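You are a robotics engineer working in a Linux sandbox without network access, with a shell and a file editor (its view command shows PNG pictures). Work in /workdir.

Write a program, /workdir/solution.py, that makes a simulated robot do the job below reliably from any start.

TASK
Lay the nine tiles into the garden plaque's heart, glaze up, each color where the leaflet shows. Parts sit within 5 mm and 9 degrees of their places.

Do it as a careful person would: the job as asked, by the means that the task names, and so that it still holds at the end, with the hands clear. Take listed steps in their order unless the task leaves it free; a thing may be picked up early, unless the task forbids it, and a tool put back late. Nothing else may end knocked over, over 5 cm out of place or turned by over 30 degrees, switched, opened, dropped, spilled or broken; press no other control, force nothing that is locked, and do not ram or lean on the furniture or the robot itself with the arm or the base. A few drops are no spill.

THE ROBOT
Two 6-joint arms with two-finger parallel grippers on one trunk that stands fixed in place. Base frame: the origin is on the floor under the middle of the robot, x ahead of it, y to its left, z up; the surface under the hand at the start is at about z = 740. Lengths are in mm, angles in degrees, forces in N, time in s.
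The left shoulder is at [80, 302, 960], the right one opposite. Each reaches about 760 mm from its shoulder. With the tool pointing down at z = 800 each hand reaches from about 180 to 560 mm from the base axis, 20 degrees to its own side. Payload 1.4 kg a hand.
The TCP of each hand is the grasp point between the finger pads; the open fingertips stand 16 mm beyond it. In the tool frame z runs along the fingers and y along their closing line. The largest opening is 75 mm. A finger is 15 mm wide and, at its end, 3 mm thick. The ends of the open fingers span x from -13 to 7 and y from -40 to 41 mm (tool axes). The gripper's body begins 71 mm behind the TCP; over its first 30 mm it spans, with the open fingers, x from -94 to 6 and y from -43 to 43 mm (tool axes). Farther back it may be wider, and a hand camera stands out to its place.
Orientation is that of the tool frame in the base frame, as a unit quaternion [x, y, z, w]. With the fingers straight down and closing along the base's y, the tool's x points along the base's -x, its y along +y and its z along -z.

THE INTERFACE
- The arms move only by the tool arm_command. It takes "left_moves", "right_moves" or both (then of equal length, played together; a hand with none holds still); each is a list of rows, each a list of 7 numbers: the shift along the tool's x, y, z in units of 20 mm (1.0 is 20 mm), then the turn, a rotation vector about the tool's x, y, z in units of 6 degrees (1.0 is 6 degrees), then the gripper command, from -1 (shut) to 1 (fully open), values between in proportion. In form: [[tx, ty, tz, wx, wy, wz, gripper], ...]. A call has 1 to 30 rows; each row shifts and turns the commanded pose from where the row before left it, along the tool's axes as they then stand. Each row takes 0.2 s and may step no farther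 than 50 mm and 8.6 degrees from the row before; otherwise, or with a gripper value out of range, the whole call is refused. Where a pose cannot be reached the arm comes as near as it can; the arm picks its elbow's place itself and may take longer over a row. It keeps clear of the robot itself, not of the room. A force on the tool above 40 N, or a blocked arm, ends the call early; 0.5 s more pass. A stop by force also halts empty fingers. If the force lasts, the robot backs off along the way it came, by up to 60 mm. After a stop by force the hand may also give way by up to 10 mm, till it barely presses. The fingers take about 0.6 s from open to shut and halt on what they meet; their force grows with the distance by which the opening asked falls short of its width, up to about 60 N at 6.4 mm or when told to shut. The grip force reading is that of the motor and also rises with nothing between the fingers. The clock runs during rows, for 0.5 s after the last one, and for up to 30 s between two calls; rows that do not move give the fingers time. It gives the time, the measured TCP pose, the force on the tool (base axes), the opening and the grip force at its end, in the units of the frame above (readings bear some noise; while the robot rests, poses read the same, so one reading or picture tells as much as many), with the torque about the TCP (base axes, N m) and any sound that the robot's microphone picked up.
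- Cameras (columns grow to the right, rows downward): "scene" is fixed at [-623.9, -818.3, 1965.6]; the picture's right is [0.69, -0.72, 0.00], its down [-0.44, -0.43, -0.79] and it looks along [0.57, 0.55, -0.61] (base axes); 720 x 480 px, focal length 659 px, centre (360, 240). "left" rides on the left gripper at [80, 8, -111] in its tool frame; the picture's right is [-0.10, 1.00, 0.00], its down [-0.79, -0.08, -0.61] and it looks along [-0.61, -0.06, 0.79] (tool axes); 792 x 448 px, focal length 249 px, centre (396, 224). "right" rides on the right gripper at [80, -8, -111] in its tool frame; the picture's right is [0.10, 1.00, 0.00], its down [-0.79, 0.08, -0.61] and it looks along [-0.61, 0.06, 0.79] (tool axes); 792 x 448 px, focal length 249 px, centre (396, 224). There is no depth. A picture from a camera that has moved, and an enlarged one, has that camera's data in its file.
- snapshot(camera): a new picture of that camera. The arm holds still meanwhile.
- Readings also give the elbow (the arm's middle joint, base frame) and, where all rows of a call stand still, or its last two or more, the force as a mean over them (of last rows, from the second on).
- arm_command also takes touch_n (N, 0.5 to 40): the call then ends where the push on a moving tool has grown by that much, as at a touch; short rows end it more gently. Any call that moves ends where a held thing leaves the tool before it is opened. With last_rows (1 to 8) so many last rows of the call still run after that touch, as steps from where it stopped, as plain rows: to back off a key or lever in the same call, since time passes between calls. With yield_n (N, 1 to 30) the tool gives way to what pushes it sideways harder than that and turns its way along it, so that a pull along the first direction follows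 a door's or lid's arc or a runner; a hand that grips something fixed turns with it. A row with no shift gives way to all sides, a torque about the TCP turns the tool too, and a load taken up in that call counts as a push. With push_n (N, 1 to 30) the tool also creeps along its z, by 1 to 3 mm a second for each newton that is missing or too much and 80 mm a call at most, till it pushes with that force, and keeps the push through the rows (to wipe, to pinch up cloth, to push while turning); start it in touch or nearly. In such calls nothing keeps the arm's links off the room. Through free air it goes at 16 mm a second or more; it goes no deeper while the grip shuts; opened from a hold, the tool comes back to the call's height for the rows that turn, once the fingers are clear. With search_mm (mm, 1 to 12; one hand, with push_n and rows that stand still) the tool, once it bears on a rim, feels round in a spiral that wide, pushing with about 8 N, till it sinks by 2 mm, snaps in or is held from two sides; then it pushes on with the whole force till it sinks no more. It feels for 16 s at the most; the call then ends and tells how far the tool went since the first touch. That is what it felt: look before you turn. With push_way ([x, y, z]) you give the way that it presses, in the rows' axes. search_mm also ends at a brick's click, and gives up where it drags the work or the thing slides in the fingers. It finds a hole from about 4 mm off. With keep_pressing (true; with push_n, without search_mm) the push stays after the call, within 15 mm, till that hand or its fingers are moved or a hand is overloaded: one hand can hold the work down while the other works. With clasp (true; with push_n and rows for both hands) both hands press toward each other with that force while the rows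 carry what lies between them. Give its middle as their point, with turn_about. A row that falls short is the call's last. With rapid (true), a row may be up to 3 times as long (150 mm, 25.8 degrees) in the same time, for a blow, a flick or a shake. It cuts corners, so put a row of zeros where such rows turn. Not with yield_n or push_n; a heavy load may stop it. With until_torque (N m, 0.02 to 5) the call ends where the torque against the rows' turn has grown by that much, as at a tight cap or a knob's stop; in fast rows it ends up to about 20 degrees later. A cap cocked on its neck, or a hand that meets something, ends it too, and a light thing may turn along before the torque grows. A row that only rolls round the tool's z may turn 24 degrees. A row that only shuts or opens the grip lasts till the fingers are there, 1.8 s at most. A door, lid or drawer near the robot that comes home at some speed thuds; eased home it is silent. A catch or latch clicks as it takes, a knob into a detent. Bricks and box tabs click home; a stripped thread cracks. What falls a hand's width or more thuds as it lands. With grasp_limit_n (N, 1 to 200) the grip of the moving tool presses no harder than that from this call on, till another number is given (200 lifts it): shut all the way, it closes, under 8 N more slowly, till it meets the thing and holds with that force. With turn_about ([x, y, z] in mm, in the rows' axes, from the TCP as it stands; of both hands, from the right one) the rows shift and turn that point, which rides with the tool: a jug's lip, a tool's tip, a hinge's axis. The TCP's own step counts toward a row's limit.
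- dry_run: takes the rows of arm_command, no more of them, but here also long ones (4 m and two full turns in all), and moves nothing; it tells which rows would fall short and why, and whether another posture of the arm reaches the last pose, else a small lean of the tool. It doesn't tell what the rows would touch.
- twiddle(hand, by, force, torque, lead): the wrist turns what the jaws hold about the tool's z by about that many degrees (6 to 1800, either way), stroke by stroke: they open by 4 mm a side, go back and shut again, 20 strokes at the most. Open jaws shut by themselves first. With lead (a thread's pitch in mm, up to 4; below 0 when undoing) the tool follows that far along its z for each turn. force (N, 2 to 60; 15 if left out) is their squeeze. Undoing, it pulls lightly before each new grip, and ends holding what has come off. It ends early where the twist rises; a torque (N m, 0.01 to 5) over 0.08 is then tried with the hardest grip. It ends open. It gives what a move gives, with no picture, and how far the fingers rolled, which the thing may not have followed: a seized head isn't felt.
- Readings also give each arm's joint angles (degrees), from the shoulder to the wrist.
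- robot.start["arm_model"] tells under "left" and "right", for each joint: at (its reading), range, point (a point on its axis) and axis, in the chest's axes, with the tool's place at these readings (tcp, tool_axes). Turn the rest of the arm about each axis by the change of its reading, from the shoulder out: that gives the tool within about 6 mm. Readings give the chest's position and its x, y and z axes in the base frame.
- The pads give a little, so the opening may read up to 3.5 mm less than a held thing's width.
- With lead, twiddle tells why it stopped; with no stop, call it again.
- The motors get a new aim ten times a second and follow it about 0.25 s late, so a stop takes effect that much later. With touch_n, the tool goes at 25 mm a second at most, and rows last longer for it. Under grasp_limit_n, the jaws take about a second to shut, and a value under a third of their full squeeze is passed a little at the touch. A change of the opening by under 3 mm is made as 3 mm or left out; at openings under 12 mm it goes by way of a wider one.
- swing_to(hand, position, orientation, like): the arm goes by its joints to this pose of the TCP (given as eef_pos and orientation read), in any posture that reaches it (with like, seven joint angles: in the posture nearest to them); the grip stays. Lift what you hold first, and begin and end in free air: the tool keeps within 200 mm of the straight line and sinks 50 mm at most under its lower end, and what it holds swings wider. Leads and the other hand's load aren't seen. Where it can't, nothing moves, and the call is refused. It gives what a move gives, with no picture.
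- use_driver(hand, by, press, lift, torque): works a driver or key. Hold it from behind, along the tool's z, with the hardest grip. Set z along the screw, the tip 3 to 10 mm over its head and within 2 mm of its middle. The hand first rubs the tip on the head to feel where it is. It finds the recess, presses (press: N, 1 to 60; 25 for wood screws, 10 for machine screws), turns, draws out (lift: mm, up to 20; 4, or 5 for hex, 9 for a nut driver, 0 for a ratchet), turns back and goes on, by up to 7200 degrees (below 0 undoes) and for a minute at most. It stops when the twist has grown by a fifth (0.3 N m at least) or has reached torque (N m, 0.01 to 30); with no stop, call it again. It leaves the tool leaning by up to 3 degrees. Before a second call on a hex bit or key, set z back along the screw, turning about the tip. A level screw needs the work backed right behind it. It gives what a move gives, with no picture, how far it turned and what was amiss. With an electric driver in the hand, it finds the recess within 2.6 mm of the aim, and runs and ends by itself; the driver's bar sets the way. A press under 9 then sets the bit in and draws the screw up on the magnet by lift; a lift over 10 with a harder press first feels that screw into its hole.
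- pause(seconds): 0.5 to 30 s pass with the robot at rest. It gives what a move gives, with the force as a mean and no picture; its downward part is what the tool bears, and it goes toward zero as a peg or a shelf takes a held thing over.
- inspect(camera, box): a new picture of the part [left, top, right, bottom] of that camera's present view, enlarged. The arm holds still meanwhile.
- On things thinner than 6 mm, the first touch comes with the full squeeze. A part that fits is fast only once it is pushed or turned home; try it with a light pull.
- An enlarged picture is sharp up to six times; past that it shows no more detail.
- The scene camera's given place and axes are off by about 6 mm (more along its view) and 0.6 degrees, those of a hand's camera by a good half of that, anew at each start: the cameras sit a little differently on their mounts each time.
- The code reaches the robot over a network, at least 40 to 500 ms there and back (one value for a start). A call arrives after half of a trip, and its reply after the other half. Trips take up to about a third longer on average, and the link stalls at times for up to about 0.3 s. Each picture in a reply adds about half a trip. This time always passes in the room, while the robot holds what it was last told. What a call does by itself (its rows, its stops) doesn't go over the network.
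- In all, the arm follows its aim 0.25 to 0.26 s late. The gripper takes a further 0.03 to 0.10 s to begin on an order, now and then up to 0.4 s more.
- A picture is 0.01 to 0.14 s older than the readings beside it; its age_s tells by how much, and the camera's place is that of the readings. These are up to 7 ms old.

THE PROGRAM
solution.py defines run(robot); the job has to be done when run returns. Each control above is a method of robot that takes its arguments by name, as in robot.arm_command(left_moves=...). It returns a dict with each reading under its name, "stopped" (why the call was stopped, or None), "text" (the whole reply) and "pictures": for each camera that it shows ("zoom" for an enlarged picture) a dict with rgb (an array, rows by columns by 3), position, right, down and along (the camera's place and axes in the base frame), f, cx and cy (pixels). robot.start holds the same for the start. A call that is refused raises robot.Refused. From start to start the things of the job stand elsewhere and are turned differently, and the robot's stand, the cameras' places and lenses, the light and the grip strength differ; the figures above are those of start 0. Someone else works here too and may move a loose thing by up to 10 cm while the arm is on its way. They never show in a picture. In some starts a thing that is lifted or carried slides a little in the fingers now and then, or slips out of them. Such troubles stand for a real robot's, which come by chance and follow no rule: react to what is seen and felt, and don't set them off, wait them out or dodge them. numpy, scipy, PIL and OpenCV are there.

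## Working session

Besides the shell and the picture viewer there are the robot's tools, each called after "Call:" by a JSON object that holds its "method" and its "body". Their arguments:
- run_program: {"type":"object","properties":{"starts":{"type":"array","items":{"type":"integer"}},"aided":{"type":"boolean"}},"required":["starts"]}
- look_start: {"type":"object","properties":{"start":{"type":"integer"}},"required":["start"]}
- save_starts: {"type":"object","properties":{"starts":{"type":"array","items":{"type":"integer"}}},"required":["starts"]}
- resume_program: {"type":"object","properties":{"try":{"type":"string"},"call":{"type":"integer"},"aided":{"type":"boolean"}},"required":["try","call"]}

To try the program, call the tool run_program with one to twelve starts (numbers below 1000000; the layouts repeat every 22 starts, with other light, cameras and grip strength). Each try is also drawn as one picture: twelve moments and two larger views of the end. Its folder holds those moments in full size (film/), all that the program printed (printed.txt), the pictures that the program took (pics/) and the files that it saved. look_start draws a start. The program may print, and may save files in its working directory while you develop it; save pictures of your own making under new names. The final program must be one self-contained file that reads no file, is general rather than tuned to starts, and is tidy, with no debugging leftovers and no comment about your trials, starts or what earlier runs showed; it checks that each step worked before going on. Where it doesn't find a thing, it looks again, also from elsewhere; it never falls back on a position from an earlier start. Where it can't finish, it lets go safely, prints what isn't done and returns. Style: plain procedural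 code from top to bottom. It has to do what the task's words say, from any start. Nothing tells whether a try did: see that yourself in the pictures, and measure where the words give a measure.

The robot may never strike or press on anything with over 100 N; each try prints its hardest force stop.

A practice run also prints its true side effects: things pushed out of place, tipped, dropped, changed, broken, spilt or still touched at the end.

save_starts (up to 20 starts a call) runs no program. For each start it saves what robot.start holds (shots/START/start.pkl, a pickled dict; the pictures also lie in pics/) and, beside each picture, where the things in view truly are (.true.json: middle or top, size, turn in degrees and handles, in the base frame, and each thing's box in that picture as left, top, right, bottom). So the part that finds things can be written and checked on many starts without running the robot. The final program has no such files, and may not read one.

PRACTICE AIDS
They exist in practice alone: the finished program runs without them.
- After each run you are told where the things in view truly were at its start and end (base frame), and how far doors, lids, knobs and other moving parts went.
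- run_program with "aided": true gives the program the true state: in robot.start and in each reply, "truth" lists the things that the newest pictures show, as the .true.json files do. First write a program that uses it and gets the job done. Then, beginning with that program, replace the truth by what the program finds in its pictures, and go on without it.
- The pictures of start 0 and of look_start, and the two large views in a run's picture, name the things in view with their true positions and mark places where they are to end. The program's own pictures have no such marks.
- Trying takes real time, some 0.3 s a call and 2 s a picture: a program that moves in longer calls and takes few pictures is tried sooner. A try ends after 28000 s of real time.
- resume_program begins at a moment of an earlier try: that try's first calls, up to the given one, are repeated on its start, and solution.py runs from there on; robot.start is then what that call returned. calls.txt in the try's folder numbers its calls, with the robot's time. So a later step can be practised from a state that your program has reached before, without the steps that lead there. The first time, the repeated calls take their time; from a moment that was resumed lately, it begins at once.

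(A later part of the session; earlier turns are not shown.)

```bash
cd /workdir; wc -l src/*; cat dev/build.sh; cat dev/harness.py; cat dev/x0.py; ls runs | tail -20
```

```text
  263 src/a_core.py
  201 src/b_vision.py
  106 src/c_find.py
  186 src/d_move.py
   91 src/e_learn.py
   62 src/e_map.py
  114 src/f_watch.py
   98 src/g_survey.py
  236 src/h_plan.py
  195 src/i_work.py
  114 src/j_main.py
 1666 total
#!/bin/bash
cd /workdir && cat src/[a-w]_*.py dev/harness.py dev/$1.py > solution.py && python3 -m py_compile solution.py


# ==== dev harness
import pickle, time, traceback, copy
np.set_printoptions(precision=2, suppress=True, linewidth=200)
DEV = Record(looks=[], file=open('log.txt', 'w'), t=0.0, truth=None, reply=None, calls=0, moves=[], marks={}, off={})
def log(*a):
    print('%6.1f' % DEV.t, *a, file=DEV.file, flush=True)
class Spy:
    def __init__(self, robot):
        self.r, self.start, self.Refused = robot, robot.start, robot.Refused
    def __getattr__(self, name):
        def call(**kw):
            reply = getattr(self.r, name)(**kw)
            DEV.calls += 1
            DEV.t = reply.get('time_s', DEV.t)
            if reply.get('truth') is not None: DEV.truth = reply['truth']
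            if name == 'arm_command':
                DEV.reply = reply
                extra = [l for l in reply['text'].split('\n') if not l.startswith(('left_', 'right_', 'chest', 'time_s')) and 'joints allow' not in l and 'stops so far' not in l]
                if reply['stopped'] or extra: log('TEXT', reply['stopped'], extra)
            return reply
        return call
_look, _send = look, send
def send(cell, arm, aims, **kw):
    q, aim = arm.q, arm.aim
    _send(cell, arm, aims, **kw)
    DEV.moves.append(dict(t=DEV.t, call=DEV.calls, hand=arm.hand, q0=q, aim0=aim, q=arm.q, aim=arm.aim, n=len(aims), width=arm.width, force=DEV.reply[arm.hand + '_ft_force'], by=traceback.extract_stack()[-2].name + '/' + traceback.extract_stack()[-3].name))
def look(cell, arm, around=None):
    view = _look(cell, arm, around)
    DEV.looks.append(dict(t=DEV.t, call=DEV.calls, hand=arm.hand, q=arm.q.copy(), width=arm.width, f=view.f, centre=view.centre, camera=view.camera,
        mount=arm.mount, png=cv2.imencode('.jpg', view.image.astype(np.uint8)[..., ::-1], [cv2.IMWRITE_JPEG_QUALITY, 98, cv2.IMWRITE_JPEG_SAMPLING_FACTOR, cv2.IMWRITE_JPEG_SAMPLING_FACTOR_444])[1], jpg=True, truth=DEV.truth, view=view,
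        poses={b.name: b.pose for b in [cell.plaque, *cell.tiles]}, laid=[t.name for t in cell.tiles if t.laid], held=arm.held and arm.held.name, hold=arm.hold))
    if len(DEV.looks) > 1 and 'view' in DEV.looks[-2]:
        DEV.looks[-2].update(fitted=DEV.looks[-2].pop('view').camera)
    log('look', len(DEV.looks) - 1, arm.hand, 'f=%d' % view.f, 'call', DEV.calls)
    return view
def dump(cell):
    if DEV.looks and 'view' in DEV.looks[-1]: DEV.looks[-1].update(fitted=DEV.looks[-1].pop('view').camera)
    pickle.dump(dict(looks=DEV.looks, moves=DEV.moves, marks=DEV.marks, arms=[vars(a) for a in cell.arms], poses={b.name: b.pose for b in [cell.plaque, *cell.tiles]}), open('log.pkl', 'wb'))
def mark(cell, name):
    DEV.marks[DEV.calls] = copy.deepcopy(dict(arms=cell.arms, plaque=cell.plaque, tiles=cell.tiles, charted=cell.charted, lenses={h: {k: v for k, v in p.items()} for h, p in cell.robot.start['pictures'].items()} if not DEV.marks else None))
    log('MARK', name, 'call', DEV.calls, 'cpu %.0f' % time.process_time())
def begin(cell):
    cell.robot = Spy(cell.robot); DEV.cell = cell
def resumed(robot, run, call):
    marks = pickle.load(open('/workdir/runs/%s/log.pkl' % run, 'rb'))['marks']
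    robot = Spy(robot); robot.start = dict(pictures=marks[min(marks)]['lenses']); DEV.calls = call
    m = marks[call]
    DEV.cell = Record(robot=robot, arms=m['arms'], plaque=m['plaque'], tiles=m['tiles'], survey=[], charted=m['charted'])
    return DEV.cell
LIMIT = 2000
_advance, _run = advance, run
def advance(cell, tile):
    mark(cell, tile.name)
    assert DEV.t < LIMIT, 'dev time limit'
    return _advance(cell, tile)
def run(robot):
    try:
        _run(robot)
    except Exception:
        log(traceback.format_exc()); print('EXC', traceback.format_exc()[-300:])
    log('END cpu %.0f' % time.process_time())
    dump(DEV.cell)

023_start19
024_start0
024_start3
025_start0
025_start10
025_start12
025_start19
025_start3
025_start5
026_start0
028_start0
028_start13
028_start17
028_start3
029_start0
029_start13
029_start17
029_start3
029_start5
029_start9
```

```bash
cd /workdir; cat src/a_core.py src/b_vision.py
```

```text
from contextlib import suppress
from itertools import product
from types import SimpleNamespace as Record

import cv2
import numpy as np
from scipy.optimize import least_squares, minimize
from scipy.spatial import ConvexHull
from scipy.spatial.distance import cdist
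from scipy.spatial.transform import Rotation

TABLE = 740.0
UP = np.array([0.0, 0.0, 1.0])


# ---------------------------------------------------------------- frames

def pose(position=(0, 0, 0), turn=(0, 0, 0)):
    frame = np.eye(4)
    frame[:3, :3] = cv2.Rodrigues(np.radians(np.asarray(turn, float)))[0]
    frame[:3, 3] = position
    return frame


def apply(frame, points):
    return points @ frame[:3, :3].T + frame[:3, 3]


def inverse(frame):
    return np.linalg.inv(frame)


def nudged(frame, step):
    """The frame shifted by step[:3] and turned about its own origin by step[3:], in base axes."""
    moved = pose(turn=step[3:]) @ frame
    moved[:3, 3] = frame[:3, 3] + step[:3]
    return moved


def shifted(frame, shift):
    return pose(shift) @ frame


def between(a, b):
    """The step that nudges frame a onto frame b."""
    turn = Rotation.from_matrix(b[:3, :3] @ a[:3, :3].T).as_rotvec(degrees=True)
    return np.r_[b[:3, 3] - a[:3, 3], turn]


def direction(angle):
    return np.array([np.cos(np.radians(angle)), np.sin(np.radians(angle)), 0.0])


def bearing(vector):
    return np.degrees(np.arctan2(vector[1], vector[0]))


def tool_pose(position, heading, lean):
    """Fingers down, closing across the heading, their tips leaning out along it."""
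    return pose(position, (0, 0, heading)) @ pose(turn=(0, 180 - lean, 0))


# ---------------------------------------------------------------- arm kinematics

SIDE = {"left": 1, "right": -1}
UPPER_ARM, FOREARM, CRANK = 264.0, np.hypot(245, 60), np.arctan2(60, 245)
JOINT_LOW = np.array([-148, -88, 27, -88, 2, -118])
JOINT_HIGH = np.array([173, 118, 160, 88, 178, 118])


def shoulder(hand):
    return np.array([60.0, 300.0 * SIDE[hand], 960.0])


def forward(hand, q):
    s = SIDE[hand]
    frame = pose(shoulder(hand), (0, 0, -s * q[0]))
    for position, turn in (((20, 0, 0), (0, q[1] - 90, 0)), ((UPPER_ARM, 0, 0), (0, q[2], 0)),
                           ((245, 0, 60), (0, q[3], 0)), ((74, 0, 0), (0, 0, s * (q[4] - 90))),
                           ((166.3, 0, 0), (-s * q[5], 0, 0)), ((0, 0, -44), (0, 90, 0))):
        frame = frame @ pose(position, turn)
    return frame


def backward(hand, tool):
    """Joint angles for a tool pose; out of reach, those of the stretched arm."""
    s = SIDE[hand]
    x, y, z = tool[:3, :3].T
    wrist = tool[:3, 3] - 166.3 * z - 44 * x - shoulder(hand)
    heading = bearing(wrist)
    out, across = direction(heading), direction(heading + 90)
    pitch = np.arctan2(-z[2], z @ out)
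    under = -np.sin(pitch) * out - np.cos(pitch) * UP
    reach, height = wrist @ out - 20 - 74 * np.cos(pitch), wrist[2] + 74 * np.sin(pitch)
    bend = np.arccos(np.clip((reach ** 2 + height ** 2 - UPPER_ARM ** 2 - FOREARM ** 2)
                             / (2 * UPPER_ARM * FOREARM), -1, 1))
    raised = np.arctan2(height, reach) + np.arctan2(FOREARM * np.sin(bend), UPPER_ARM + FOREARM * np.cos(bend))
    return np.r_[-s * heading, np.degrees([np.pi / 2 - raised, bend + CRANK, pitch + raised - bend - CRANK,
                                           np.pi / 2 + s * np.arcsin(np.clip(z @ across, -1, 1)),
                                           -s * np.arctan2(-under @ y, under @ x)])]


def tool_at(arm, q):
    """Where the tool truly is at these joint readings, by the arm's calibration."""
    return nudged(shifted(forward(arm.hand, q + arm.zero), arm.stand), arm.drift)


def joints_at(arm, tool):
    return backward(arm.hand, shifted(nudged(tool, -arm.drift), -arm.stand)) - arm.zero


def strain(arm, tool):
    """How awkward the pose is, near a joint's limit or with the elbow stretched; infinite out of reach."""
    q = joints_at(arm, tool)
    elbow = min(q[2], q[2] + arm.zero[2])
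    spare = min((q - JOINT_LOW).min(), (JOINT_HIGH - q).min(), elbow - JOINT_LOW[2])
    return np.inf if spare < 2 else max(0, 16 - spare) / 5 + max(0, 58 - elbow) / 8


# ---------------------------------------------------------------- shapes

UNIT, GROUT, THICK, ROUNDING, FOOT = 54.0, 1.0, 15.0, 0.9, 1.35
RADIUS, RIM, FLOOR, TIP, PLAY = 120.0, 18.0, 12.0, 94.5, 0.35
PAD, CORNER = np.array([2.0, 0.0, 13.0]), np.array([6.5, 0.0, 15.6])
FINGERTIP = pose(CORNER)


def arc(centre, radius, start, end, step):
    angles = np.radians(np.linspace(start, end, round((end - start) / step) + 1))
    return np.asarray(centre) + radius * np.c_[np.cos(angles), np.sin(angles)]


def sector(centre, start, end):
    return np.vstack([[centre], arc(centre, 1, start, end, 7.5)])


# The leaflet's pattern in its order of laying, in tile units along the heart's straight sides from its tip.
PATTERN = {
    "green": [(1, 0), (2, 0), (2, 1)],
    "blue": [(0, 0), (1, 0), (2, 1), (1, 1)],
    "teal": [(0, 0), (1, 1), (1, 2), (0, 2)],
    "white": [(1, 1), (2, 1), (2, 2), (1, 2)],
    "red": sector((1, 2), 90, 180),
    "pink": sector((1, 2), 0, 90),
    "purple": sector((2, 1), -90, -45),
    "yellow": sector((2, 1), -45, 0),
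    "orange": sector((2, 1), 0, 90),
}


def normals_of(outline):
    along = np.roll(outline, -1, 0) - outline
    return np.c_[along[:, 1], -along[:, 0]] / np.linalg.norm(along, axis=1)[:, None]


def inset(outline, by):
    normal = normals_of(outline)
    before = np.roll(normal, 1, 0)
    return outline - by * (normal + before) / (1 + (normal * before).sum(1))[:, None]


def at_height(outline, z):
    return np.c_[outline, np.full(len(outline), z)]


def prism(outline, low, high):
    return np.vstack([at_height(outline, low), at_height(outline, high)])


def hull_planes(points):
    return np.unique(ConvexHull(points).equations.round(5), axis=0)


def edge_points(a, b, spacing, faces=(UP, UP), needed=0, rounding=0.0):
    """Rows along an edge: point, tangent, its two faces' normals, how many must face the camera, and its radius."""
    a, b = np.asarray(a, float), np.asarray(b, float)
    length = np.linalg.norm(b - a)
    count = max(1, round(length / spacing))
    return [np.r_[a + (b - a) * (k + 0.5) / count, (b - a) / length, faces[0], faces[1], needed, rounding]
            for k in range(count)]


def ring_edges(outline, z, spacing, faces, needed, rounding=0.0):
    return [row for a, b, pair in zip(outline, np.roll(outline, -1, 0), faces)
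            for row in edge_points((*a, z), (*b, z), spacing, pair, needed, rounding)]


def wall_edges(outline, low, high, spacing, facing, rounding=0.0):
    """The edges of a prism, or with facing -1 those of a recess."""
    normals = facing * at_height(normals_of(outline), 0)
    return (ring_edges(outline, high, spacing, [(n, UP) for n in normals], 1, rounding)
            + ring_edges(outline, low, spacing, [(n, -facing * UP) for n in normals], 1 + (facing < 0), rounding))


def outline_points(tile, spacing):
    """Points round the edge of the tile's glaze, and the outward normals there."""
    faces = [(normal, UP) for normal in at_height(normals_of(tile.outline), 0)]
    rows = np.array(ring_edges(tile.outline, THICK / 2, spacing, faces, 0))
    return rows[:, :3], rows[:, 6:9]


def tile_edges(outline):
    """The rounded edges of the glazed body, and those of its bare foot."""
    normals, core = at_height(normals_of(outline), 0), inset(outline, ROUNDING)
    low, high = FOOT + ROUNDING - THICK / 2, THICK / 2 - ROUNDING
    rows = wall_edges(core, low, high, 2.5, 1, ROUNDING)
    rows += ring_edges(inset(outline, 0.8), -THICK / 2, 4, [[0.85 * n - 0.53 * UP] * 2 for n in normals], 1)
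    for corner, normal, before in zip(core, normals, np.roll(normals, 1, 0)):
        if normal @ before < 0.9:
            rows += edge_points((*corner, low), (*corner, high), 2.5, (normal, before), 1, ROUNDING)
    return np.array(rows)


def make_tile(name):
    """A tile about its centre of mass; place is where it belongs in the plaque's frame."""
    outline = inset(UNIT * np.array(PATTERN[name], float), GROUT)
    moments = cv2.moments(outline.astype(np.float32))
    middle = np.array([moments["m10"], moments["m01"]]) / moments["m00"]
    outline = outline - middle
    corners = prism(outline, -THICK / 2, THICK / 2)
    turns = [turn for turn in (0, 90, 180, 270)
             if cdist(apply(pose(turn=(0, 0, turn)), corners), corners).min(1).max() < 0.5]
    return Record(name=name, turns=turns, outline=outline, corners=corners, planes=hull_planes(corners), height=THICK / 2,
                  radius=(moments["m00"] / np.pi) ** 0.5, pose=None, laid=False, lost=True, steps=0, nudges=0, pulls=0,
                  edges=tile_edges(outline),
                  place=pose((*(middle - TIP / 2 ** 0.5), FLOOR + THICK / 2)))


def turned_like(tile, frame, model):
    """Of the frames in which the tile looks the same, the one that is turned most like the model."""
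    frames = [frame @ pose(turn=(0, 0, turn)) for turn in tile.turns]
    return max(frames, key=lambda same: same[:3, 0] @ model[:3, 0])


def make_plaque():
    lobe = arc((2, 1), 1, -90, 90, 5)
    heart = inset(UNIT * np.vstack([[(0, 0)], lobe, lobe[-2::-1, ::-1]]), -PLAY) - TIP / 2 ** 0.5
    disc = arc((0, 0), RADIUS, 0, 357, 3)
    return Record(name="plaque", outline=heart, corners=prism(disc[::4], 0, RIM), height=0.0, radius=RADIUS,
                  planes=hull_planes(prism(disc[::4], 0, FLOOR - 1)), pose=pose(TABLE * UP), lost=False,
                  edges=np.array(wall_edges(heart, FLOOR, RIM, 4, -1) + wall_edges(disc, 0, RIM, 6, 1)))


def make_fingers(width):
    """The fingers' outline as their own camera sees it, in the tool frame."""
    y = width / 2
    lines = np.array([[(6.5, y + 2.65, 14), (6.5, y + 7, -10)], [(4.5, y, 15.6), (-3, y, 15.6)],
                      [(-5, y, 14.8), (-13, y, 6.8)]])
    rows = [row for s in (1, -1) for a, b in lines * (1, s, 1) for row in edge_points(a, b, 0.7)]
    return Record(name="fingers", edges=np.array(rows), pose=np.eye(4))


def hand_hulls(width):
    """Convex pieces that enclose the fingers and the gripper's body, in the tool frame."""
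    def ring(s, z, back, thick):
        return [(x, s * (width / 2 + y), z) for x in (back, 7.5) for y in (-0.7, thick)]

    hulls = [ring(s, 16.7, -5, 3.2) + ring(s, -12, -33, 8) for s in (1, -1)]
    hulls += [ring(s, -12, -33, 8) + ring(s, -66, -88, 34) + ring(s, -76, -94, 34) for s in (1, -1)]
    hulls.append([(x, y, z) for x in (-96, 8) for y in (-54, 54) for z in (-62, -125)])
    return [np.array(hull, float) for hull in hulls]


# ---------------------------------------------------------------- seeing

# Hue, its tolerance, and the least saturation of each glaze.
HUES = {"red": (357, 16, 0.2), "orange": (20, 18, 0.15), "yellow": (47, 18, 0.15), "green": (138, 30, 0.33),
        "teal": (189, 20, 0.2), "blue": (222, 24, 0.2), "purple": (262, 28, 0.15), "pink": (333, 24, 0.08)}
SAME_SHAPE = (("red", "pink", "orange"), ("purple", "yellow"))
ANY_TURN, SLIGHT_TURN = range(0, 360, 6), range(-9, 10, 3)
SEEN, SURE = 0.62, 0.8

# How far a fit may move a thing or a camera, in mm along and degrees about the base axes.
LEVEL = np.array([1, 1, 1e-3, 1e-3, 1e-3, 1])
FREE = np.array([1, 1, 1, 2, 2, 2])
FIXED = np.full(6, 1e-3)
CALIBRATED = np.array([2.5, 2.5, 2.5, 0.4, 0.4, 0.4])


def make_view(picture, camera, tool=None, width=None):
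    """A picture with its camera; free marks the pixels that the hand does not cover."""
    view = Record(image=picture["rgb"].astype(np.float32), f=picture["f"], camera=camera, distances=None,
                  centre=np.array([picture["cx"], picture["cy"]]) - 0.5)
    view.free = np.zeros(view.image.shape[:2], np.uint8)
    view.free[3:-3, 3:-3] = 1
    for hull in hand_hulls(width) if tool is not None else ():
        pixels = project(view, apply(tool, hull))[0]
        cv2.fillConvexPoly(view.free, cv2.convexHull(pixels.round().astype(np.int32)), 0)
    return view


def project(view, points):
    local = (points - view.camera[:3, 3]) @ view.camera[:3, :3]
    depth = np.maximum(local[:, 2], 1.0)
    return view.f * local[:, :2] / depth[:, None] + view.centre, depth


def at_level(view, pixel, z):
    ray = view.camera[:3, :3] @ np.r_[(pixel - view.centre) / view.f, 1]
    return view.camera[:3, 3] + ray * (z - view.camera[2, 3]) / ray[2]


def look_up(image, pixels):
    grid = pixels.clip(-9, 9999).astype(np.float32).reshape(len(pixels), -1, 2)
    return cv2.remap(image, grid, None, cv2.INTER_LINEAR).reshape(pixels.shape[:-1] + image.shape[2:])


def inside(outline, points):
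    a, b = outline[None], np.roll(outline, -1, 0)[None]
    x, y = points[:, :1], points[:, 1:2]
    crosses = (a[..., 1] > y) != (b[..., 1] > y)
    at = a[..., 0] + (y - a[..., 1]) * (b[..., 0] - a[..., 0]) / np.where(crosses, b[..., 1] - a[..., 1], 1)
    return (crosses & (x < at)).sum(1) % 2 == 1


def hidden(body, eye, points):
    """Which of the points the body hides from the eye."""
    back = inverse(body.pose)
    eye, points = apply(back, eye), apply(back, points)
    start = points @ body.planes[:, :3].T + body.planes[:, 3] - 0.3
    rate = (eye - points) @ body.planes[:, :3].T
    t = -start / np.where(np.abs(rate) < 1e-9, 1e-9, rate)
    covered = np.where(rate < 0, t, 0).max(1).clip(0) < np.where(rate >= 0, t, 1).min(1).clip(None, 1)
    if body.name == "plaque":
        low = points[:, 2] < RIM - 1
        rim = points[low] + (eye - points[low]) * ((RIM - points[low, 2]) / (eye[2] - points[low, 2]))[:, None]
        covered[low] = (np.hypot(*rim[:, :2].T) < RADIUS - 1) & ~inside(body.outline, rim)
    return covered


def facing_edges(view, body, frame):
    """The edges that face the camera, rounded ones at the line where they show."""
    rows = body.edges.copy()
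    ray = apply(inverse(frame), view.camera[:3, 3]) - rows[:, :3]
    ray /= np.linalg.norm(ray, axis=1)[:, None]
    seen = sum((ray * rows[:, k:k + 3]).sum(1) > 0.03 for k in (6, 9))
    crease, grazed = rows[:, 6:9] + rows[:, 9:12], np.cross(rows[:, 3:6], ray)
    outward = np.where(seen[:, None] == 1, grazed * np.sign((grazed * crease).sum(1))[:, None], crease)
    rows[:, :3] += rows[:, 13:] * outward / (np.linalg.norm(outward, axis=1)[:, None] + 1e-9)
    return rows[seen >= rows[:, 12]]


def visible_edges(view, body, others):
    rows = facing_edges(view, body, body.pose)
    points = apply(body.pose, rows[:, :3])
    pixels, depth = project(view, points)
    keep = (depth > 20) & (look_up(view.free, pixels) > 0)
    for other in others:
        if other.pose is not None and (other is not body or body.name == "plaque") and keep.any():
            keep[keep] = ~hidden(other, view.camera[:3, 3], points[keep])
    return rows[keep]


def edge_geometry(view, frame, rows):
    """Edge points in space and in the picture, their normals there, and pixels along these per mm of shift."""
    points = apply(frame, rows[:, :3])
    pixels, depth = project(view, points)
    along = project(view, points + 0.5 * rows[:, 3:6] @ frame[:3, :3].T)[0] - pixels
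    normal = along[:, ::-1] * (1, -1) / (np.linalg.norm(along, axis=1)[:, None] + 1e-9)
    slope = np.c_[normal * view.f, -(normal * (pixels - view.centre)).sum(1)] / depth[:, None]
    return points, pixels, normal, slope @ view.camera[:3, :3].T


def find_edges(view, pixels, normal, window):
    """Offset along each normal to the likeliest colour step, and how clear that step is."""
    offsets = np.arange(-np.ceil(window) - 5, np.ceil(window) + 6)
    line = pixels[:, None] + normal[:, None] * offsets[None, :, None]
    along = normal[:, None, ::-1] * (-1, 1)
    profile = sum(look_up(view.image, line + k * along) for k in range(-2, 3)) / 5
    rise = np.linalg.norm(profile[:, 2:] - profile[:, :-2], axis=2) / 2
    rise = rise[:, 3:-3] - 0.8 * np.minimum(rise[:, :-6], rise[:, 6:])
    before, peak, after, offsets = rise[:, :-2], rise[:, 1:-1], rise[:, 2:], offsets[5:-5]
    merit = ((peak >= before) & (peak > after) & (peak > 1.5)) * peak / (np.abs(peak) + 6)
    merit *= np.exp(-2 * (offsets / window) ** 2)
    row, best = np.arange(len(pixels)), merit.argmax(1)
    a, b, c = before[row, best], peak[row, best], after[row, best]
    fine = np.clip(0.5 * (a - c) / np.minimum(a - 2 * b + c, -1e-6), -0.5, 0.5)
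    return offsets[best] + fine, (merit[row, best] > 0) * b / (np.abs(b) + 3)


def fit(view, bodies, spreads, camera_spread, others, windows):
    """Move the camera and the bodies onto the picture's edges; spreads say how far each may be off (mm, degrees)."""
    start = [view.camera] + [body.pose for body in bodies]
    prior = 1 / np.concatenate([camera_spread, *spreads]) ** 2
    for window in windows:
        matches = []
        for k, body in enumerate(bodies):
            rows = visible_edges(view, body, others)
            if len(rows):
                _, pixels, normal, _ = edge_geometry(view, body.pose, rows)
                offset, weight = find_edges(view, pixels, normal, window)
                matches.append((k, rows, pixels + offset[:, None] * normal, weight))
        scale = max(0.6, window / 4)
        for _ in range(3):
            now = [view.camera] + [body.pose for body in bodies]
            stiffness = np.diag(prior)
            pull = prior * np.concatenate([between(a, b) for a, b in zip(now, start)])
            for k, rows, found, weight in matches:
                points, pixels, normal, slope = edge_geometry(view, bodies[k].pose, rows)
                miss = ((found - pixels) * normal).sum(1)
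                weight = weight / (1 + (miss / scale) ** 2) ** 2 / (4 * scale ** 2)
                levers = [np.c_[slope, np.radians(np.cross(points - frame[:3, 3], slope))]
                          for frame in (view.camera, bodies[k].pose)]
                jacobian, columns = np.c_[-levers[0], levers[1]], np.r_[0:6, 6 * k + 6:6 * k + 12]
                stiffness[np.ix_(columns, columns)] += (jacobian.T * weight) @ jacobian
                pull[columns] += jacobian.T @ (weight * miss)
            steps = np.linalg.solve(stiffness, pull).reshape(-1, 6)
            view.camera = nudged(view.camera, steps[0])
            for body, step in zip(bodies, steps[1:]):
                body.pose = nudged(body.pose, step)


def narrowing(view, point, reach):
    """Search windows in pixels that narrow down from reach mm at the point."""
    widest = min(30.0, reach * view.f / project(view, point[None])[1][0])
    return np.geomspace(max(widest, 4), 2, 3 + int(widest > 6) + int(widest > 12))


def support(view, body, others, clear=0.3):
    """The share of the body's visible edges that the picture bears out; less where few are visible."""
    rows = visible_edges(view, body, others)
    if len(rows) == 0:
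        return 0.0
    _, pixels, normal, slope = edge_geometry(view, body.pose, rows)
    offset, weight = find_edges(view, pixels, normal, 3)
    good = (np.abs(offset) < np.maximum(1.0, 0.4 * np.linalg.norm(slope, axis=1))) & (weight > clear)
    return good.sum() / max(len(rows), min(45, 0.18 * len(body.edges)))


def edge_distances(view):
    """For each of twelve directions, every pixel's distance to an edge that faces that way."""
    if view.distances is None:
        smooth = cv2.GaussianBlur(view.image, (0, 0), 0.9)
        gx, gy = cv2.Sobel(smooth, -1, 1, 0), cv2.Sobel(smooth, -1, 0, 1)
        strongest = np.argmax(gx ** 2 + gy ** 2, axis=2)[..., None]
        gx, gy = (np.take_along_axis(g, strongest, 2)[..., 0] for g in (gx, gy))
        edges = cv2.Canny(gx.astype(np.int16), gy.astype(np.int16), 14, 30, L2gradient=True) > 0
        angle = np.degrees(np.arctan2(gy, gx))
        view.distances = [cv2.distanceTransform(np.uint8(~edges | (np.abs((angle - a + 90) % 180 - 90) > 18)),
                                                cv2.DIST_L2, 3) for a in range(0, 180, 15)]
    return view.distances


def slide(view, body, frames, reach, slack):
    """Slide the body's outline in each frame over the picture; gives (score, pixel of its origin, frame), best first."""
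    middle = project(view, frames[0][None, :3, 3])[0][0]
    corner = middle.round().astype(int)
    span = int(np.abs(project(view, apply(frames[0], body.edges[:, :3]))[0] - middle).max().clip(0, 300) * 1.5)
    half = span + reach
    cut = np.array([[1.0, 0, half - corner[0]], [0, 1, half - corner[1]]])
    maps = [cv2.warpAffine(np.where(view.free, np.exp(-(d / slack) ** 2), np.float32(0.3)), cut, (2 * half + 1,) * 2,
                           flags=cv2.INTER_NEAREST, borderValue=0.3) for d in edge_distances(view)]
    found = []
    for frame in frames:
        rows = facing_edges(view, body, frame)
        _, pixels, normal, _ = edge_geometry(view, frame, rows[::1 + len(rows) // 90])
        ways = np.round(bearing(normal.T) / 15).astype(int) % 12
        places = (pixels - corner + span).round().clip(0, 2 * span).astype(int)
        score = sum(maps[way][y:y + 2 * reach + 1, x:x + 2 * reach + 1] for way, (x, y) in zip(ways, places))
        _, best, _, where = cv2.minMaxLoc(score)
        found.append((best / len(ways), project(view, frame[None, :3, 3])[0][0] + where - reach, frame))
    return sorted(found, key=lambda item: -item[0])
```

```bash
cd /workdir; cat src/c_find.py src/d_move.py src/e_learn.py src/e_map.py
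```

```text
def likeness(colours, name):
    """How well RGB colours suit the named thing, from 0 to 1."""
    hue, saturation, value = np.moveaxis(cv2.cvtColor(colours / np.float32(255), cv2.COLOR_RGB2HSV), -1, 0)
    if name == "plaque":
        return np.clip((0.2 - saturation) / 0.08, 0, 1) * (value > 0.3) * (value < 0.85)
    if name == "white":
        return np.clip((0.2 - saturation) / 0.08, 0, 1) * np.clip((value - 0.6) / 0.2, 0, 1)
    middle, width, palest = HUES[name]
    off = np.abs((hue - middle + 180) % 360 - 180)
    return np.clip(2 - 2 * off / width, 0, 1) * np.clip((saturation - palest) / 0.1, 0, 1) * (value > 0.2)


def likely_spots(view, body, count):
    """Frames on the table where a patch of the body's colour and size stands out, each with its merit."""
    x, y = np.meshgrid(np.arange(150, 870, 4.0), np.arange(-720, 720, 4.0))
    points = np.stack([x, y, np.full(x.shape, TABLE + THICK - 3)], -1)
    pixels, depth = project(view, points.reshape(-1, 3))
    pixels = pixels.reshape(*x.shape, 2)
    seen = (look_up(view.free, pixels) > 0) & (depth.reshape(x.shape) > 20)
    patch = np.float32(likeness(look_up(view.image, pixels), body.name) * seen)
    inner, outer = (cv2.GaussianBlur(patch, (0, 0), body.radius * k / 4) for k in (0.5, 1.3))
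    merit = inner - outer
    spots = []
    for _ in range(count):
        _, best, _, (column, row) = cv2.minMaxLoc(merit)
        if best > 0.04:
            spots.append((best, pose((*points[row, column, :2], TABLE + body.height))))
        cv2.circle(merit, (column, row), int(body.radius * 0.4), 0, -1)
    return spots


def colour_match(view, tile):
    """From 0.3 to 1, how well the tile's silhouette has its colour, and not that of a tile of the same shape."""
    corners = project(view, apply(tile.pose, tile.corners))[0].clip(-2000, 3000)
    mask = cv2.fillConvexPoly(np.zeros_like(view.free), cv2.convexHull(corners.round().astype(np.int32)), 1)
    colours = view.image[mask & view.free > 0]
    if len(colours) == 0:
        return 0.3
    names = next((names for names in SAME_SHAPE if tile.name in names), [tile.name])
    shares = {name: likeness(colours[None, ::1 + len(colours) // 2000], name).mean() for name in names}
    return min(1.0, 0.3 + 2 * shares[tile.name] * (shares[tile.name] == max(shares.values())))


def search(view, body, frame, turns, reach):
    """The frame turned, and slid level by up to reach mm, to where the picture suggests the body; best first."""
    origin = frame[:3, 3]
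    scale = view.f / project(view, origin[None])[1][0]
    frames = [nudged(frame, np.r_[0, 0, 0, 0, 0, turn]) for turn in turns]
    slack = max(1.5, turns.step * body.radius * scale / 100)
    found = slide(view, body, frames, int(min(reach * scale, 110)) + 2, slack)
    return [shifted(frame, at_level(view, pixel, origin[2]) - origin) for _, pixel, frame in found]


def best_fit(view, tile, frames, spread, camera_spread, others, windows):
    """Fit the tile from each of the frames; leaves it and the camera at the best fit and gives its support."""
    given, best = view.camera, (0.0, view.camera, tile.pose)
    for frame in frames:
        view.camera, tile.pose = given, frame
        fit(view, [tile], [spread], camera_spread, others, windows)
        best = max(best, (support(view, tile, others), view.camera, tile.pose), key=lambda item: item[0])
    score, view.camera, tile.pose = best
    return score


def best_camera(view, plaque, cameras, spread, others, windows):
    """Fit the camera to the plaque from each of these poses until one suits; leaves it at the best and gives its support."""
    best = (0.0, view.camera)
    for view.camera in cameras:
        fit(view, [plaque], [FIXED], spread, others, windows)
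        best = max(best, (support(view, plaque, others), view.camera), key=lambda item: item[0])
        if best[0] > 0.88:
            break
    score, view.camera = best
    return score


def cameras_near(view, plaque):
    """Poses that the camera may have if it is up to some 15 mm off."""
    given = view.camera
    yield given
    for rise in 0, 5, -5, 10, -10:
        view.camera = raised = shifted(given, rise * UP)
        yield plaque.pose @ inverse(search(view, plaque, plaque.pose, range(0, 1, 2), 15)[0]) @ raised


def cameras_anywhere(view, plaque):
    """Poses that the camera may have against a plaque that lies anywhere on the table."""
    given = view.camera
    for tilt in (0, 0), (3, 0), (-3, 0), (0, 3), (0, -3), (4, 4), (-4, -4), (4, -4), (-4, 4):
        view.camera = tilted = nudged(given, np.r_[0, 0, 0, tilt, 0])
        spots = [spot for _, spot in likely_spots(view, plaque, 2)] + [plaque.pose] * plaque.lost
        spots = [search(view, plaque, spot, ANY_TURN, 110)[0] for spot in spots]
        for frame in [frame for spot in spots for frame in search(view, plaque, spot, ANY_TURN, 30)[:2]]:
            yield plaque.pose @ inverse(frame) @ tilted


def find_plaque(view, plaque, riders):
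    """Search the whole view for the plaque with the tiles that lie in it; gives the support and where it appears."""
    given, laden = view.camera, Record(**vars(plaque))
    for tile in riders:
        glaze = apply(inverse(plaque.pose) @ tile.pose, at_height(inset(tile.outline, 0.5), 0))[:, :2]
        laden.edges = np.vstack([laden.edges, *ring_edges(glaze, FLOOR + THICK + 0.4, 4, [(UP, UP)] * len(glaze), 0)])
    cameras = cameras_anywhere(view, laden)
    score = best_camera(view, laden, cameras, [20, 20, 15, 4, 4, 4], [plaque, *riders], (20, 16, 12, 8, 5, 3, 2))
    found = given @ inverse(view.camera) @ plaque.pose
    return score, pose((*found[:2, 3], TABLE), (0, 0, bearing(found[:3, 0])))


# ---------------------------------------------------------------- moving

SAFE = TABLE + 125.0
OPEN = 75.0
FRICTION = np.array([0, 0.95, 0, 0.35, 0, 0])


class Setback(Exception):
    """A step did not go as planned."""


def stated_camera(picture):
    frame = pose(picture["position"])
    frame[:3, :3] = Rotation.from_matrix(np.c_[picture["right"], picture["down"], picture["along"]]).as_matrix()
    return frame


def make_arm(robot, hand):
    q = np.delete(robot.start["arm_model"][hand]["at"], 2)
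    mount = inverse(forward(hand, q)) @ stated_camera(robot.start["pictures"][hand])
    return Record(hand=hand, q=q, aim=q, command=forward(hand, q), grip=1.0, width=OPEN, parked=False, held=None,
                  hold=None, zero=np.zeros(6), stand=np.zeros(3), drift=np.zeros(6), mount=mount, sightings=[])


def tool_of(arm):
    return tool_at(arm, arm.q)


def jacobian(arm, q, hold=np.eye(4)):
    """Shift and turn of a frame that rides on the tool, per degree of each joint."""
    here = tool_at(arm, q) @ hold
    return np.array([between(here, tool_at(arm, q + 0.1 * unit) @ hold) / 0.1 for unit in np.eye(6)]).T


def take_readings(arm, reply):
    """The joint readings are coarse, so the TCP reading refines them."""
    arm.q = np.delete(reply[arm.hand + "_joint angles"], 2)
    slope = jacobian(arm, arm.q)[:3]
    miss = reply[arm.hand + "_eef_pos"] - forward(arm.hand, arm.q)[:3, 3]
    arm.q = arm.q + slope.T @ np.linalg.solve(slope @ slope.T + 25 * np.eye(3), miss)
    arm.width = reply[arm.hand + "_gripper_width"]


def row_to(arm, frame):
    """The row from the commanded pose to the frame, rounded as the robot rounds it so that no error piles up."""
    step = between(np.eye(4), inverse(arm.command) @ frame)
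    shift, turn = step[:3].round(1), step[3:].round(2)
    arm.command = arm.command @ pose(shift, turn)
    return [*(shift / 20).tolist(), *(turn / 6).tolist(), float(arm.grip)]


def send(cell, arm, aims, **options):
    """Command the joint aims one after the other, in rows short enough for the interface."""
    rows = []
    for aim in aims:
        step = between(arm.command, forward(arm.hand, aim))
        count = int(max(np.linalg.norm(step[:3]) / 45, np.linalg.norm(step[3:]) / 7.8)) + 1
        rows += [row_to(arm, forward(arm.hand, q)) for q in np.linspace(arm.aim, aim, count + 1)[1:]]
        arm.aim = aim
    for first in range(0, len(rows), 30):
        reply = cell.robot.arm_command(**{arm.hand + "_moves": rows[first:first + 30]}, **options)
        take_readings(arm, reply)
        if reply["stopped"] or "out of reach" in reply["text"]:
            for each in cell.arms:
                each.aim, each.command = each.q, forward(each.hand, each.q)
            raise Setback(f"the {arm.hand} arm stopped short: {reply['stopped'] or 'out of reach'}")


def resting_aim(arm):
    """The present aim, but for the shoulder one that leaves its strong friction nothing to hold."""
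    load = arm.held.radius ** 2 / 3000 if arm.held else 0
    return np.where((0, 1, 0, 0, 0, 0), arm.q - 0.05 - load, arm.aim)


def set_fingers(cell, arm, width, **options):
    arm.grip = min(1, 2 * width / OPEN - 1)
    send(cell, arm, [arm.aim] * 3, **options)


def eased(count):
    return 0.5 - 0.5 * np.cos(np.linspace(0, np.pi, count + 1)[1:])


def swing_coordinates(arm, tool):
    """Radius, azimuth and height about the shoulder, and the tool's attitude against that azimuth."""
    offset = tool[:3, 3] - shoulder(arm.hand)
    attitude = pose(turn=(0, 0, -bearing(offset))) @ tool @ pose(turn=(0, -180, 0))
    return np.r_[np.hypot(*offset[:2]), bearing(offset), offset[2],
                 Rotation.from_matrix(attitude[:3, :3]).as_euler("ZYX", degrees=True)]


def swing_pose(arm, radius, azimuth, height, turn, lean, roll):
    """The pose at these coordinates, drawn in toward the shoulder as far as reach demands."""
    attitude = pose(turn=(0, 0, azimuth + turn)) @ pose(turn=(0, lean, 0)) @ pose(turn=(roll, 0, 0))
    for shorter in np.arange(radius, radius - 300, -3.0):
        tool = shifted(attitude @ pose(turn=(0, 180, 0)), shoulder(arm.hand) + shorter * direction(azimuth) + height * UP)
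        if joints_at(arm, tool)[2] + arm.zero[2] > JOINT_LOW[2]:
            break
    return tool


def within_limits(q):
    return np.clip(q, JOINT_LOW - (0, 0, 4, 0, 0, 0), JOINT_HIGH)


def travel(cell, arm, goal):
    """Swing the tool to the goal, with its height and attitude changing evenly on the way."""
    arm.parked = False
    a, b = swing_coordinates(arm, tool_of(arm)), swing_coordinates(arm, goal)
    rows = 1.6 * np.linalg.norm((b - a) / (42, 4.5, 42, 7, 7, 7))
    stops = np.linspace(a, b, int(rows / 24) + 2)
    for a, b in zip(stops, stops[1:]):
        count = int(rows / (len(stops) - 1)) + 4
        aims = [within_limits(joints_at(arm, swing_pose(arm, *(a + (b - a) * t)))) for t in eased(count)]
        send(cell, arm, aims + aims[-1:] * 2)


def joint_steps(slope, miss, axes, joints):
    """The turns of these joints alone that undo the miss along these axes."""
    steps = np.zeros(6)
    steps[joints] = np.linalg.solve(slope[np.ix_(axes, joints)], miss[axes])
    return steps


def hoist(cell, arm, goal, hold=np.eye(4)):
    """Take a frame that rides on the tool a short way to the goal; the elbow, which would stick and slip, rests."""
    q = arm.q
    for _ in range(4):
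        q = q + joint_steps(jacobian(arm, q, hold), between(tool_at(arm, q) @ hold, goal), [0, 1, 2, 5], [0, 1, 3, 5])
    start = resting_aim(arm) + np.sign(q - arm.q) * FRICTION
    aims = [within_limits(start + (q - arm.q) * t) for t in eased(int(abs(q[1] - arm.q[1]) / 1.5) + 4)]
    send(cell, arm, aims + aims[-1:])


def rise(cell, arm, height):
    """Take the TCP straight up to the height, if it is lower."""
    tool = tool_of(arm)
    if tool[2, 3] < height - 8:
        hoist(cell, arm, shifted(tool, (height - tool[2, 3]) * UP))


def trim(cell, arm, goal, hold, across, upward, rounds=8):
    """Bring a frame that rides on the tool to the goal, within so many mm across and upward.

    The light joints move it across while a shiver frees them of friction; a jolt of the shoulder sets its height.
    """
    for _ in range(rounds):
        miss, slope = between(tool_of(arm) @ hold, goal), jacobian(arm, arm.q, hold)
        resting = abs(resting_aim(arm) - arm.aim)[1] < 0.6 or upward == np.inf
        if resting and max(np.hypot(*miss[:2]), abs(miss[5])) < across and abs(miss[2]) < upward:
            return
        step = joint_steps(slope, miss, [0, 1, 2, 5], [0, 1, 3, 5])[1]
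        step = np.clip(0.85 * step, -0.7, 0.7) * (abs(step * slope[2, 1]) > 0.9 * upward)
        aim = resting_aim(arm) + 0.8 * joint_steps(slope, miss - step * slope[:, 1], [0, 1, 5], [0, 3, 5])
        jolt = 1.4 * np.sign(step) + 1.7 * step
        send(cell, arm, [within_limits(aim + (0, j, 0, 0, 0, shiver))
                         for j, shiver in ((jolt, 1), (step, -1), (step, 0.7), (step, 0))])


def anchor(cell, arm):
    """Rows are relative, so state the commanded pose outright now and then, in free air."""
    quaternion = Rotation.from_matrix(arm.command[:3, :3]).as_quat()
    with suppress(cell.robot.Refused):
        take_readings(arm, cell.robot.swing_to(hand=arm.hand, position=arm.command[:3, 3].tolist(),
                                               orientation=quaternion.tolist(), like=np.insert(arm.aim, 2, 0).tolist()))


def park(cell, arm):
    if not arm.parked:
        rise(cell, arm, SAFE)
        travel(cell, arm, tool_pose((300, 500 * SIDE[arm.hand], 950), 30 * SIDE[arm.hand], 0))
        arm.parked = True


def fly(cell, arm, goal, opening=OPEN):
    """Take the empty hand to a goal in free air, with the other arm out of its way."""
    for other in cell.arms:
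        if other is not arm:
            park(cell, other)
    rise(cell, arm, SAFE)
    arm.drift, arm.grip = np.zeros(6), 2 * opening / OPEN - 1
    travel(cell, arm, goal)
    anchor(cell, arm)

# ---------------------------------------------------------------- learning the arms

def look(cell, arm, around=None):
    """A view from the hand's camera; with points given, enlarged around them."""
    if around is None:
        picture = cell.robot.snapshot(camera=arm.hand)["pictures"][arm.hand]
    else:
        lens = cell.robot.start["pictures"][arm.hand]
        size = np.array(lens["rgb"].shape[1::-1])
        pixels = project(make_view(lens, tool_of(arm) @ arm.mount), around)[0].clip(0, size)
        half = size * np.clip(((np.ptp(pixels, axis=0) + 24) / size).max(), 0.2, 1) / 2
        middle = ((pixels.min(0) + pixels.max(0)) / 2).clip(half, size - half)
        box = [int(round(v)) for v in (*(middle - half), *(middle + half))]
        picture = cell.robot.inspect(camera=arm.hand, box=box)["pictures"]["zoom"]
    tool = tool_of(arm)
    return make_view(picture, tool @ arm.mount, tool, arm.width)


def viewpoint(target, distance, heading, lean):
    """A tool pose whose camera has the target clear of the fingers."""
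    tool = tool_pose((0, 0, 0), heading, lean)
    return shifted(tool, target - apply(tool, np.array([80, 0, -111]) + distance * np.array([-0.26, 0, 0.966])))


def sight_fingers(cell, arm):
    """Find how the camera sits on the hand from where it sees the open fingers."""
    fingers = make_fingers(arm.width)
    tips = np.array([(6, y, z) for y in (-52, 52) for z in (-8, 24)], float)
    view = look(cell, arm, apply(tool_of(arm), tips))
    view.free[3:-3, 3:-3] = 1
    tries = []
    for depth in range(-18, 19, 2):
        view.camera = shifted(arm.mount, depth * arm.mount[:3, 2])
        score, pixel, _ = slide(view, fingers, [fingers.pose], int(0.1 * view.f), 0.004 * view.f)[0]
        expected, distance = project(view, np.zeros((1, 3)))
        tries.append((score, shifted(view.camera, view.camera[:3, :2] @ (expected[0] - pixel) * distance[0] / view.f)))
    view.camera = max(tries, key=lambda item: item[0])[1]
    fit(view, [fingers], [FIXED], [3, 3, 3, 0.3, 0.3, 0.3], [], (6, 4, 3, 2))
    if support(view, fingers, [], clear=0.65) < 0.88:
        return False
    arm.mount = view.camera
    return True


def adjust(cell):
    """Fit the arms' joint offsets and the plaque's place to all sightings of the plaque."""
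    arms = [arm for arm in cell.arms if arm.sightings]
    spread = np.tile([3, 3, 3, 3, 3, 3, 1.5, 1.5, 1.5], len(arms))

    def misses(x):
        cell.plaque.pose = pose((x[0], x[1], TABLE), (0, 0, x[2]))
        for arm, own in zip(arms, x[3:].reshape(-1, 9)):
            arm.zero, arm.stand = own[:6], own[6:]
        gaps = [between(tool_at(arm, q), cell.plaque.pose @ seen @ inverse(arm.mount)) / (1, 1, 1, 0.3, 0.3, 0.3)
                for arm in arms for q, seen in arm.sightings]
        return np.r_[np.ravel(gaps), x[3:] / spread]

    frame = cell.plaque.pose
    start = np.concatenate([[*frame[:2, 3], bearing(frame[:3, 0])]] + [np.r_[arm.zero, arm.stand] for arm in arms])
    return np.abs(misses(least_squares(misses, start, loss="soft_l1", f_scale=2, max_nfev=12).x)).max()


def sight_plaque(cell, arm):
    view = look(cell, arm)
    cell.survey.append((arm, arm.q, view))
    score, found = find_plaque(view, cell.plaque, [])
    if score < SURE:
        return False
    arm.sightings.append((arm.q, inverse(cell.plaque.pose) @ view.camera))
    cell.plaque.pose = found
    adjust(cell)
    return True


def calibrate(cell, arm):
    """Look at the fingers and, from several postures, at the plaque."""
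    s, mounted = SIDE[arm.hand], False
    for y in (0, 150 * s, -100 * s, 350 * s):
        mounted = mounted or sight_fingers(cell, arm)
        fly(cell, arm, viewpoint(np.array([500, y, TABLE]), 350, -35 * s, 18))
        if sight_plaque(cell, arm) and mounted:
            break
    if not (mounted and arm.sightings):
        raise Setback(f"the {arm.hand} camera did not find the plaque and its own fingers")
    middle = cell.plaque.pose[:3, 3] + RIM * UP
    azimuth = bearing(middle - shoulder(arm.hand))
    for distance, turn, lean in ((400, 0, 42), (270, 55 * s, 28), (200, 0, 30), (250, -35 * s, 25), (290, 30 * s, 8)):
        fly(cell, arm, viewpoint(middle, distance, azimuth + turn, lean))
        sight_plaque(cell, arm)
    if len(arm.sightings) < 3:
        raise Setback(f"the {arm.hand} camera saw too little of the plaque")


# ---------------------------------------------------------------- mapping the table

MAP_CORNER, MAP_SHAPE = np.array([100, -800]), (848, 1600)
CLUTTER = TABLE + 70.0


def disc(radius):
    return cv2.getStructuringElement(cv2.MORPH_ELLIPSE, (2 * radius + 1,) * 2)


def map_cells(points):
    return np.int32(points[:, :2] - MAP_CORNER + 0.5).clip(0, np.subtract(MAP_SHAPE, 1))


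def heights_at(heights, points):
    return heights[tuple(map_cells(points).T)]


def clearance(heights, points):
    return (points[:, 2] - heights_at(heights, points)).min()


def relief(cell, without=None):
    """Heights of the table, the plaque and the tiles, millimetre by millimetre."""
    plaque = cell.plaque
    shapes = [(apply(plaque.pose, at_height(outline, 0)), TABLE + height)
              for outline, height in ((arc((0, 0), RADIUS, 0, 354, 6), RIM), (plaque.outline, FLOOR))]
    for tile in cell.tiles:
        if tile is not without and tile.pose is not None:
            glaze = apply(tile.pose, at_height(tile.outline, THICK / 2))
            shapes.append((glaze, glaze[:, 2].max()))
    heights = np.full(MAP_SHAPE, TABLE, np.float32)
    for outline, height in shapes:
        cv2.fillPoly(heights, [map_cells(outline)[:, ::-1].copy()], float(height))
    return heights


def obstacles(cell, without):
    """Heights that the hand has to stay above: the relief with a margin, and whatever else may stand there."""
    clutter = cv2.dilate(cv2.erode(np.uint8(~cell.charted), disc(3)), disc(5))
    clutter = cv2.resize(clutter, MAP_SHAPE[::-1], interpolation=cv2.INTER_NEAREST)
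    return np.maximum(cv2.dilate(relief(cell, without), disc(4)), clutter * np.float32(CLUTTER))


def chart(cell, views):
    """Note, in squares of 4 mm, where the views show bare table or where the plaque or a tile lies."""
    shape = cell.charted.shape
    points = at_height(4.0 * np.indices(shape).reshape(2, -1).T + MAP_CORNER + 2, TABLE)
    known = heights_at(cv2.dilate(relief(cell), disc(20)), points) > TABLE
    offsets = points - cell.plaque.pose[:3, 3]
    around = ~known & (np.linalg.norm(offsets, axis=1) < 2.5 * RADIUS) & (offsets[:, 0] < RADIUS)
    for view in views:
        pixels, depth = project(view, points)
        pixels = pixels.reshape(*shape, 2)
        seen = (look_up(view.free, pixels).ravel() > 0) & (depth > 20)
        colours = look_up(cv2.blur(view.image, (3, 3)), pixels).reshape(-1, 3) + 1
        tints = colours / colours.sum(1)[:, None]
        if (seen & around).sum() > 1000:
            known |= seen & (np.linalg.norm(tints - np.median(tints[seen & around], axis=0), axis=1) < 0.03)
    cell.charted |= known.reshape(shape)
```

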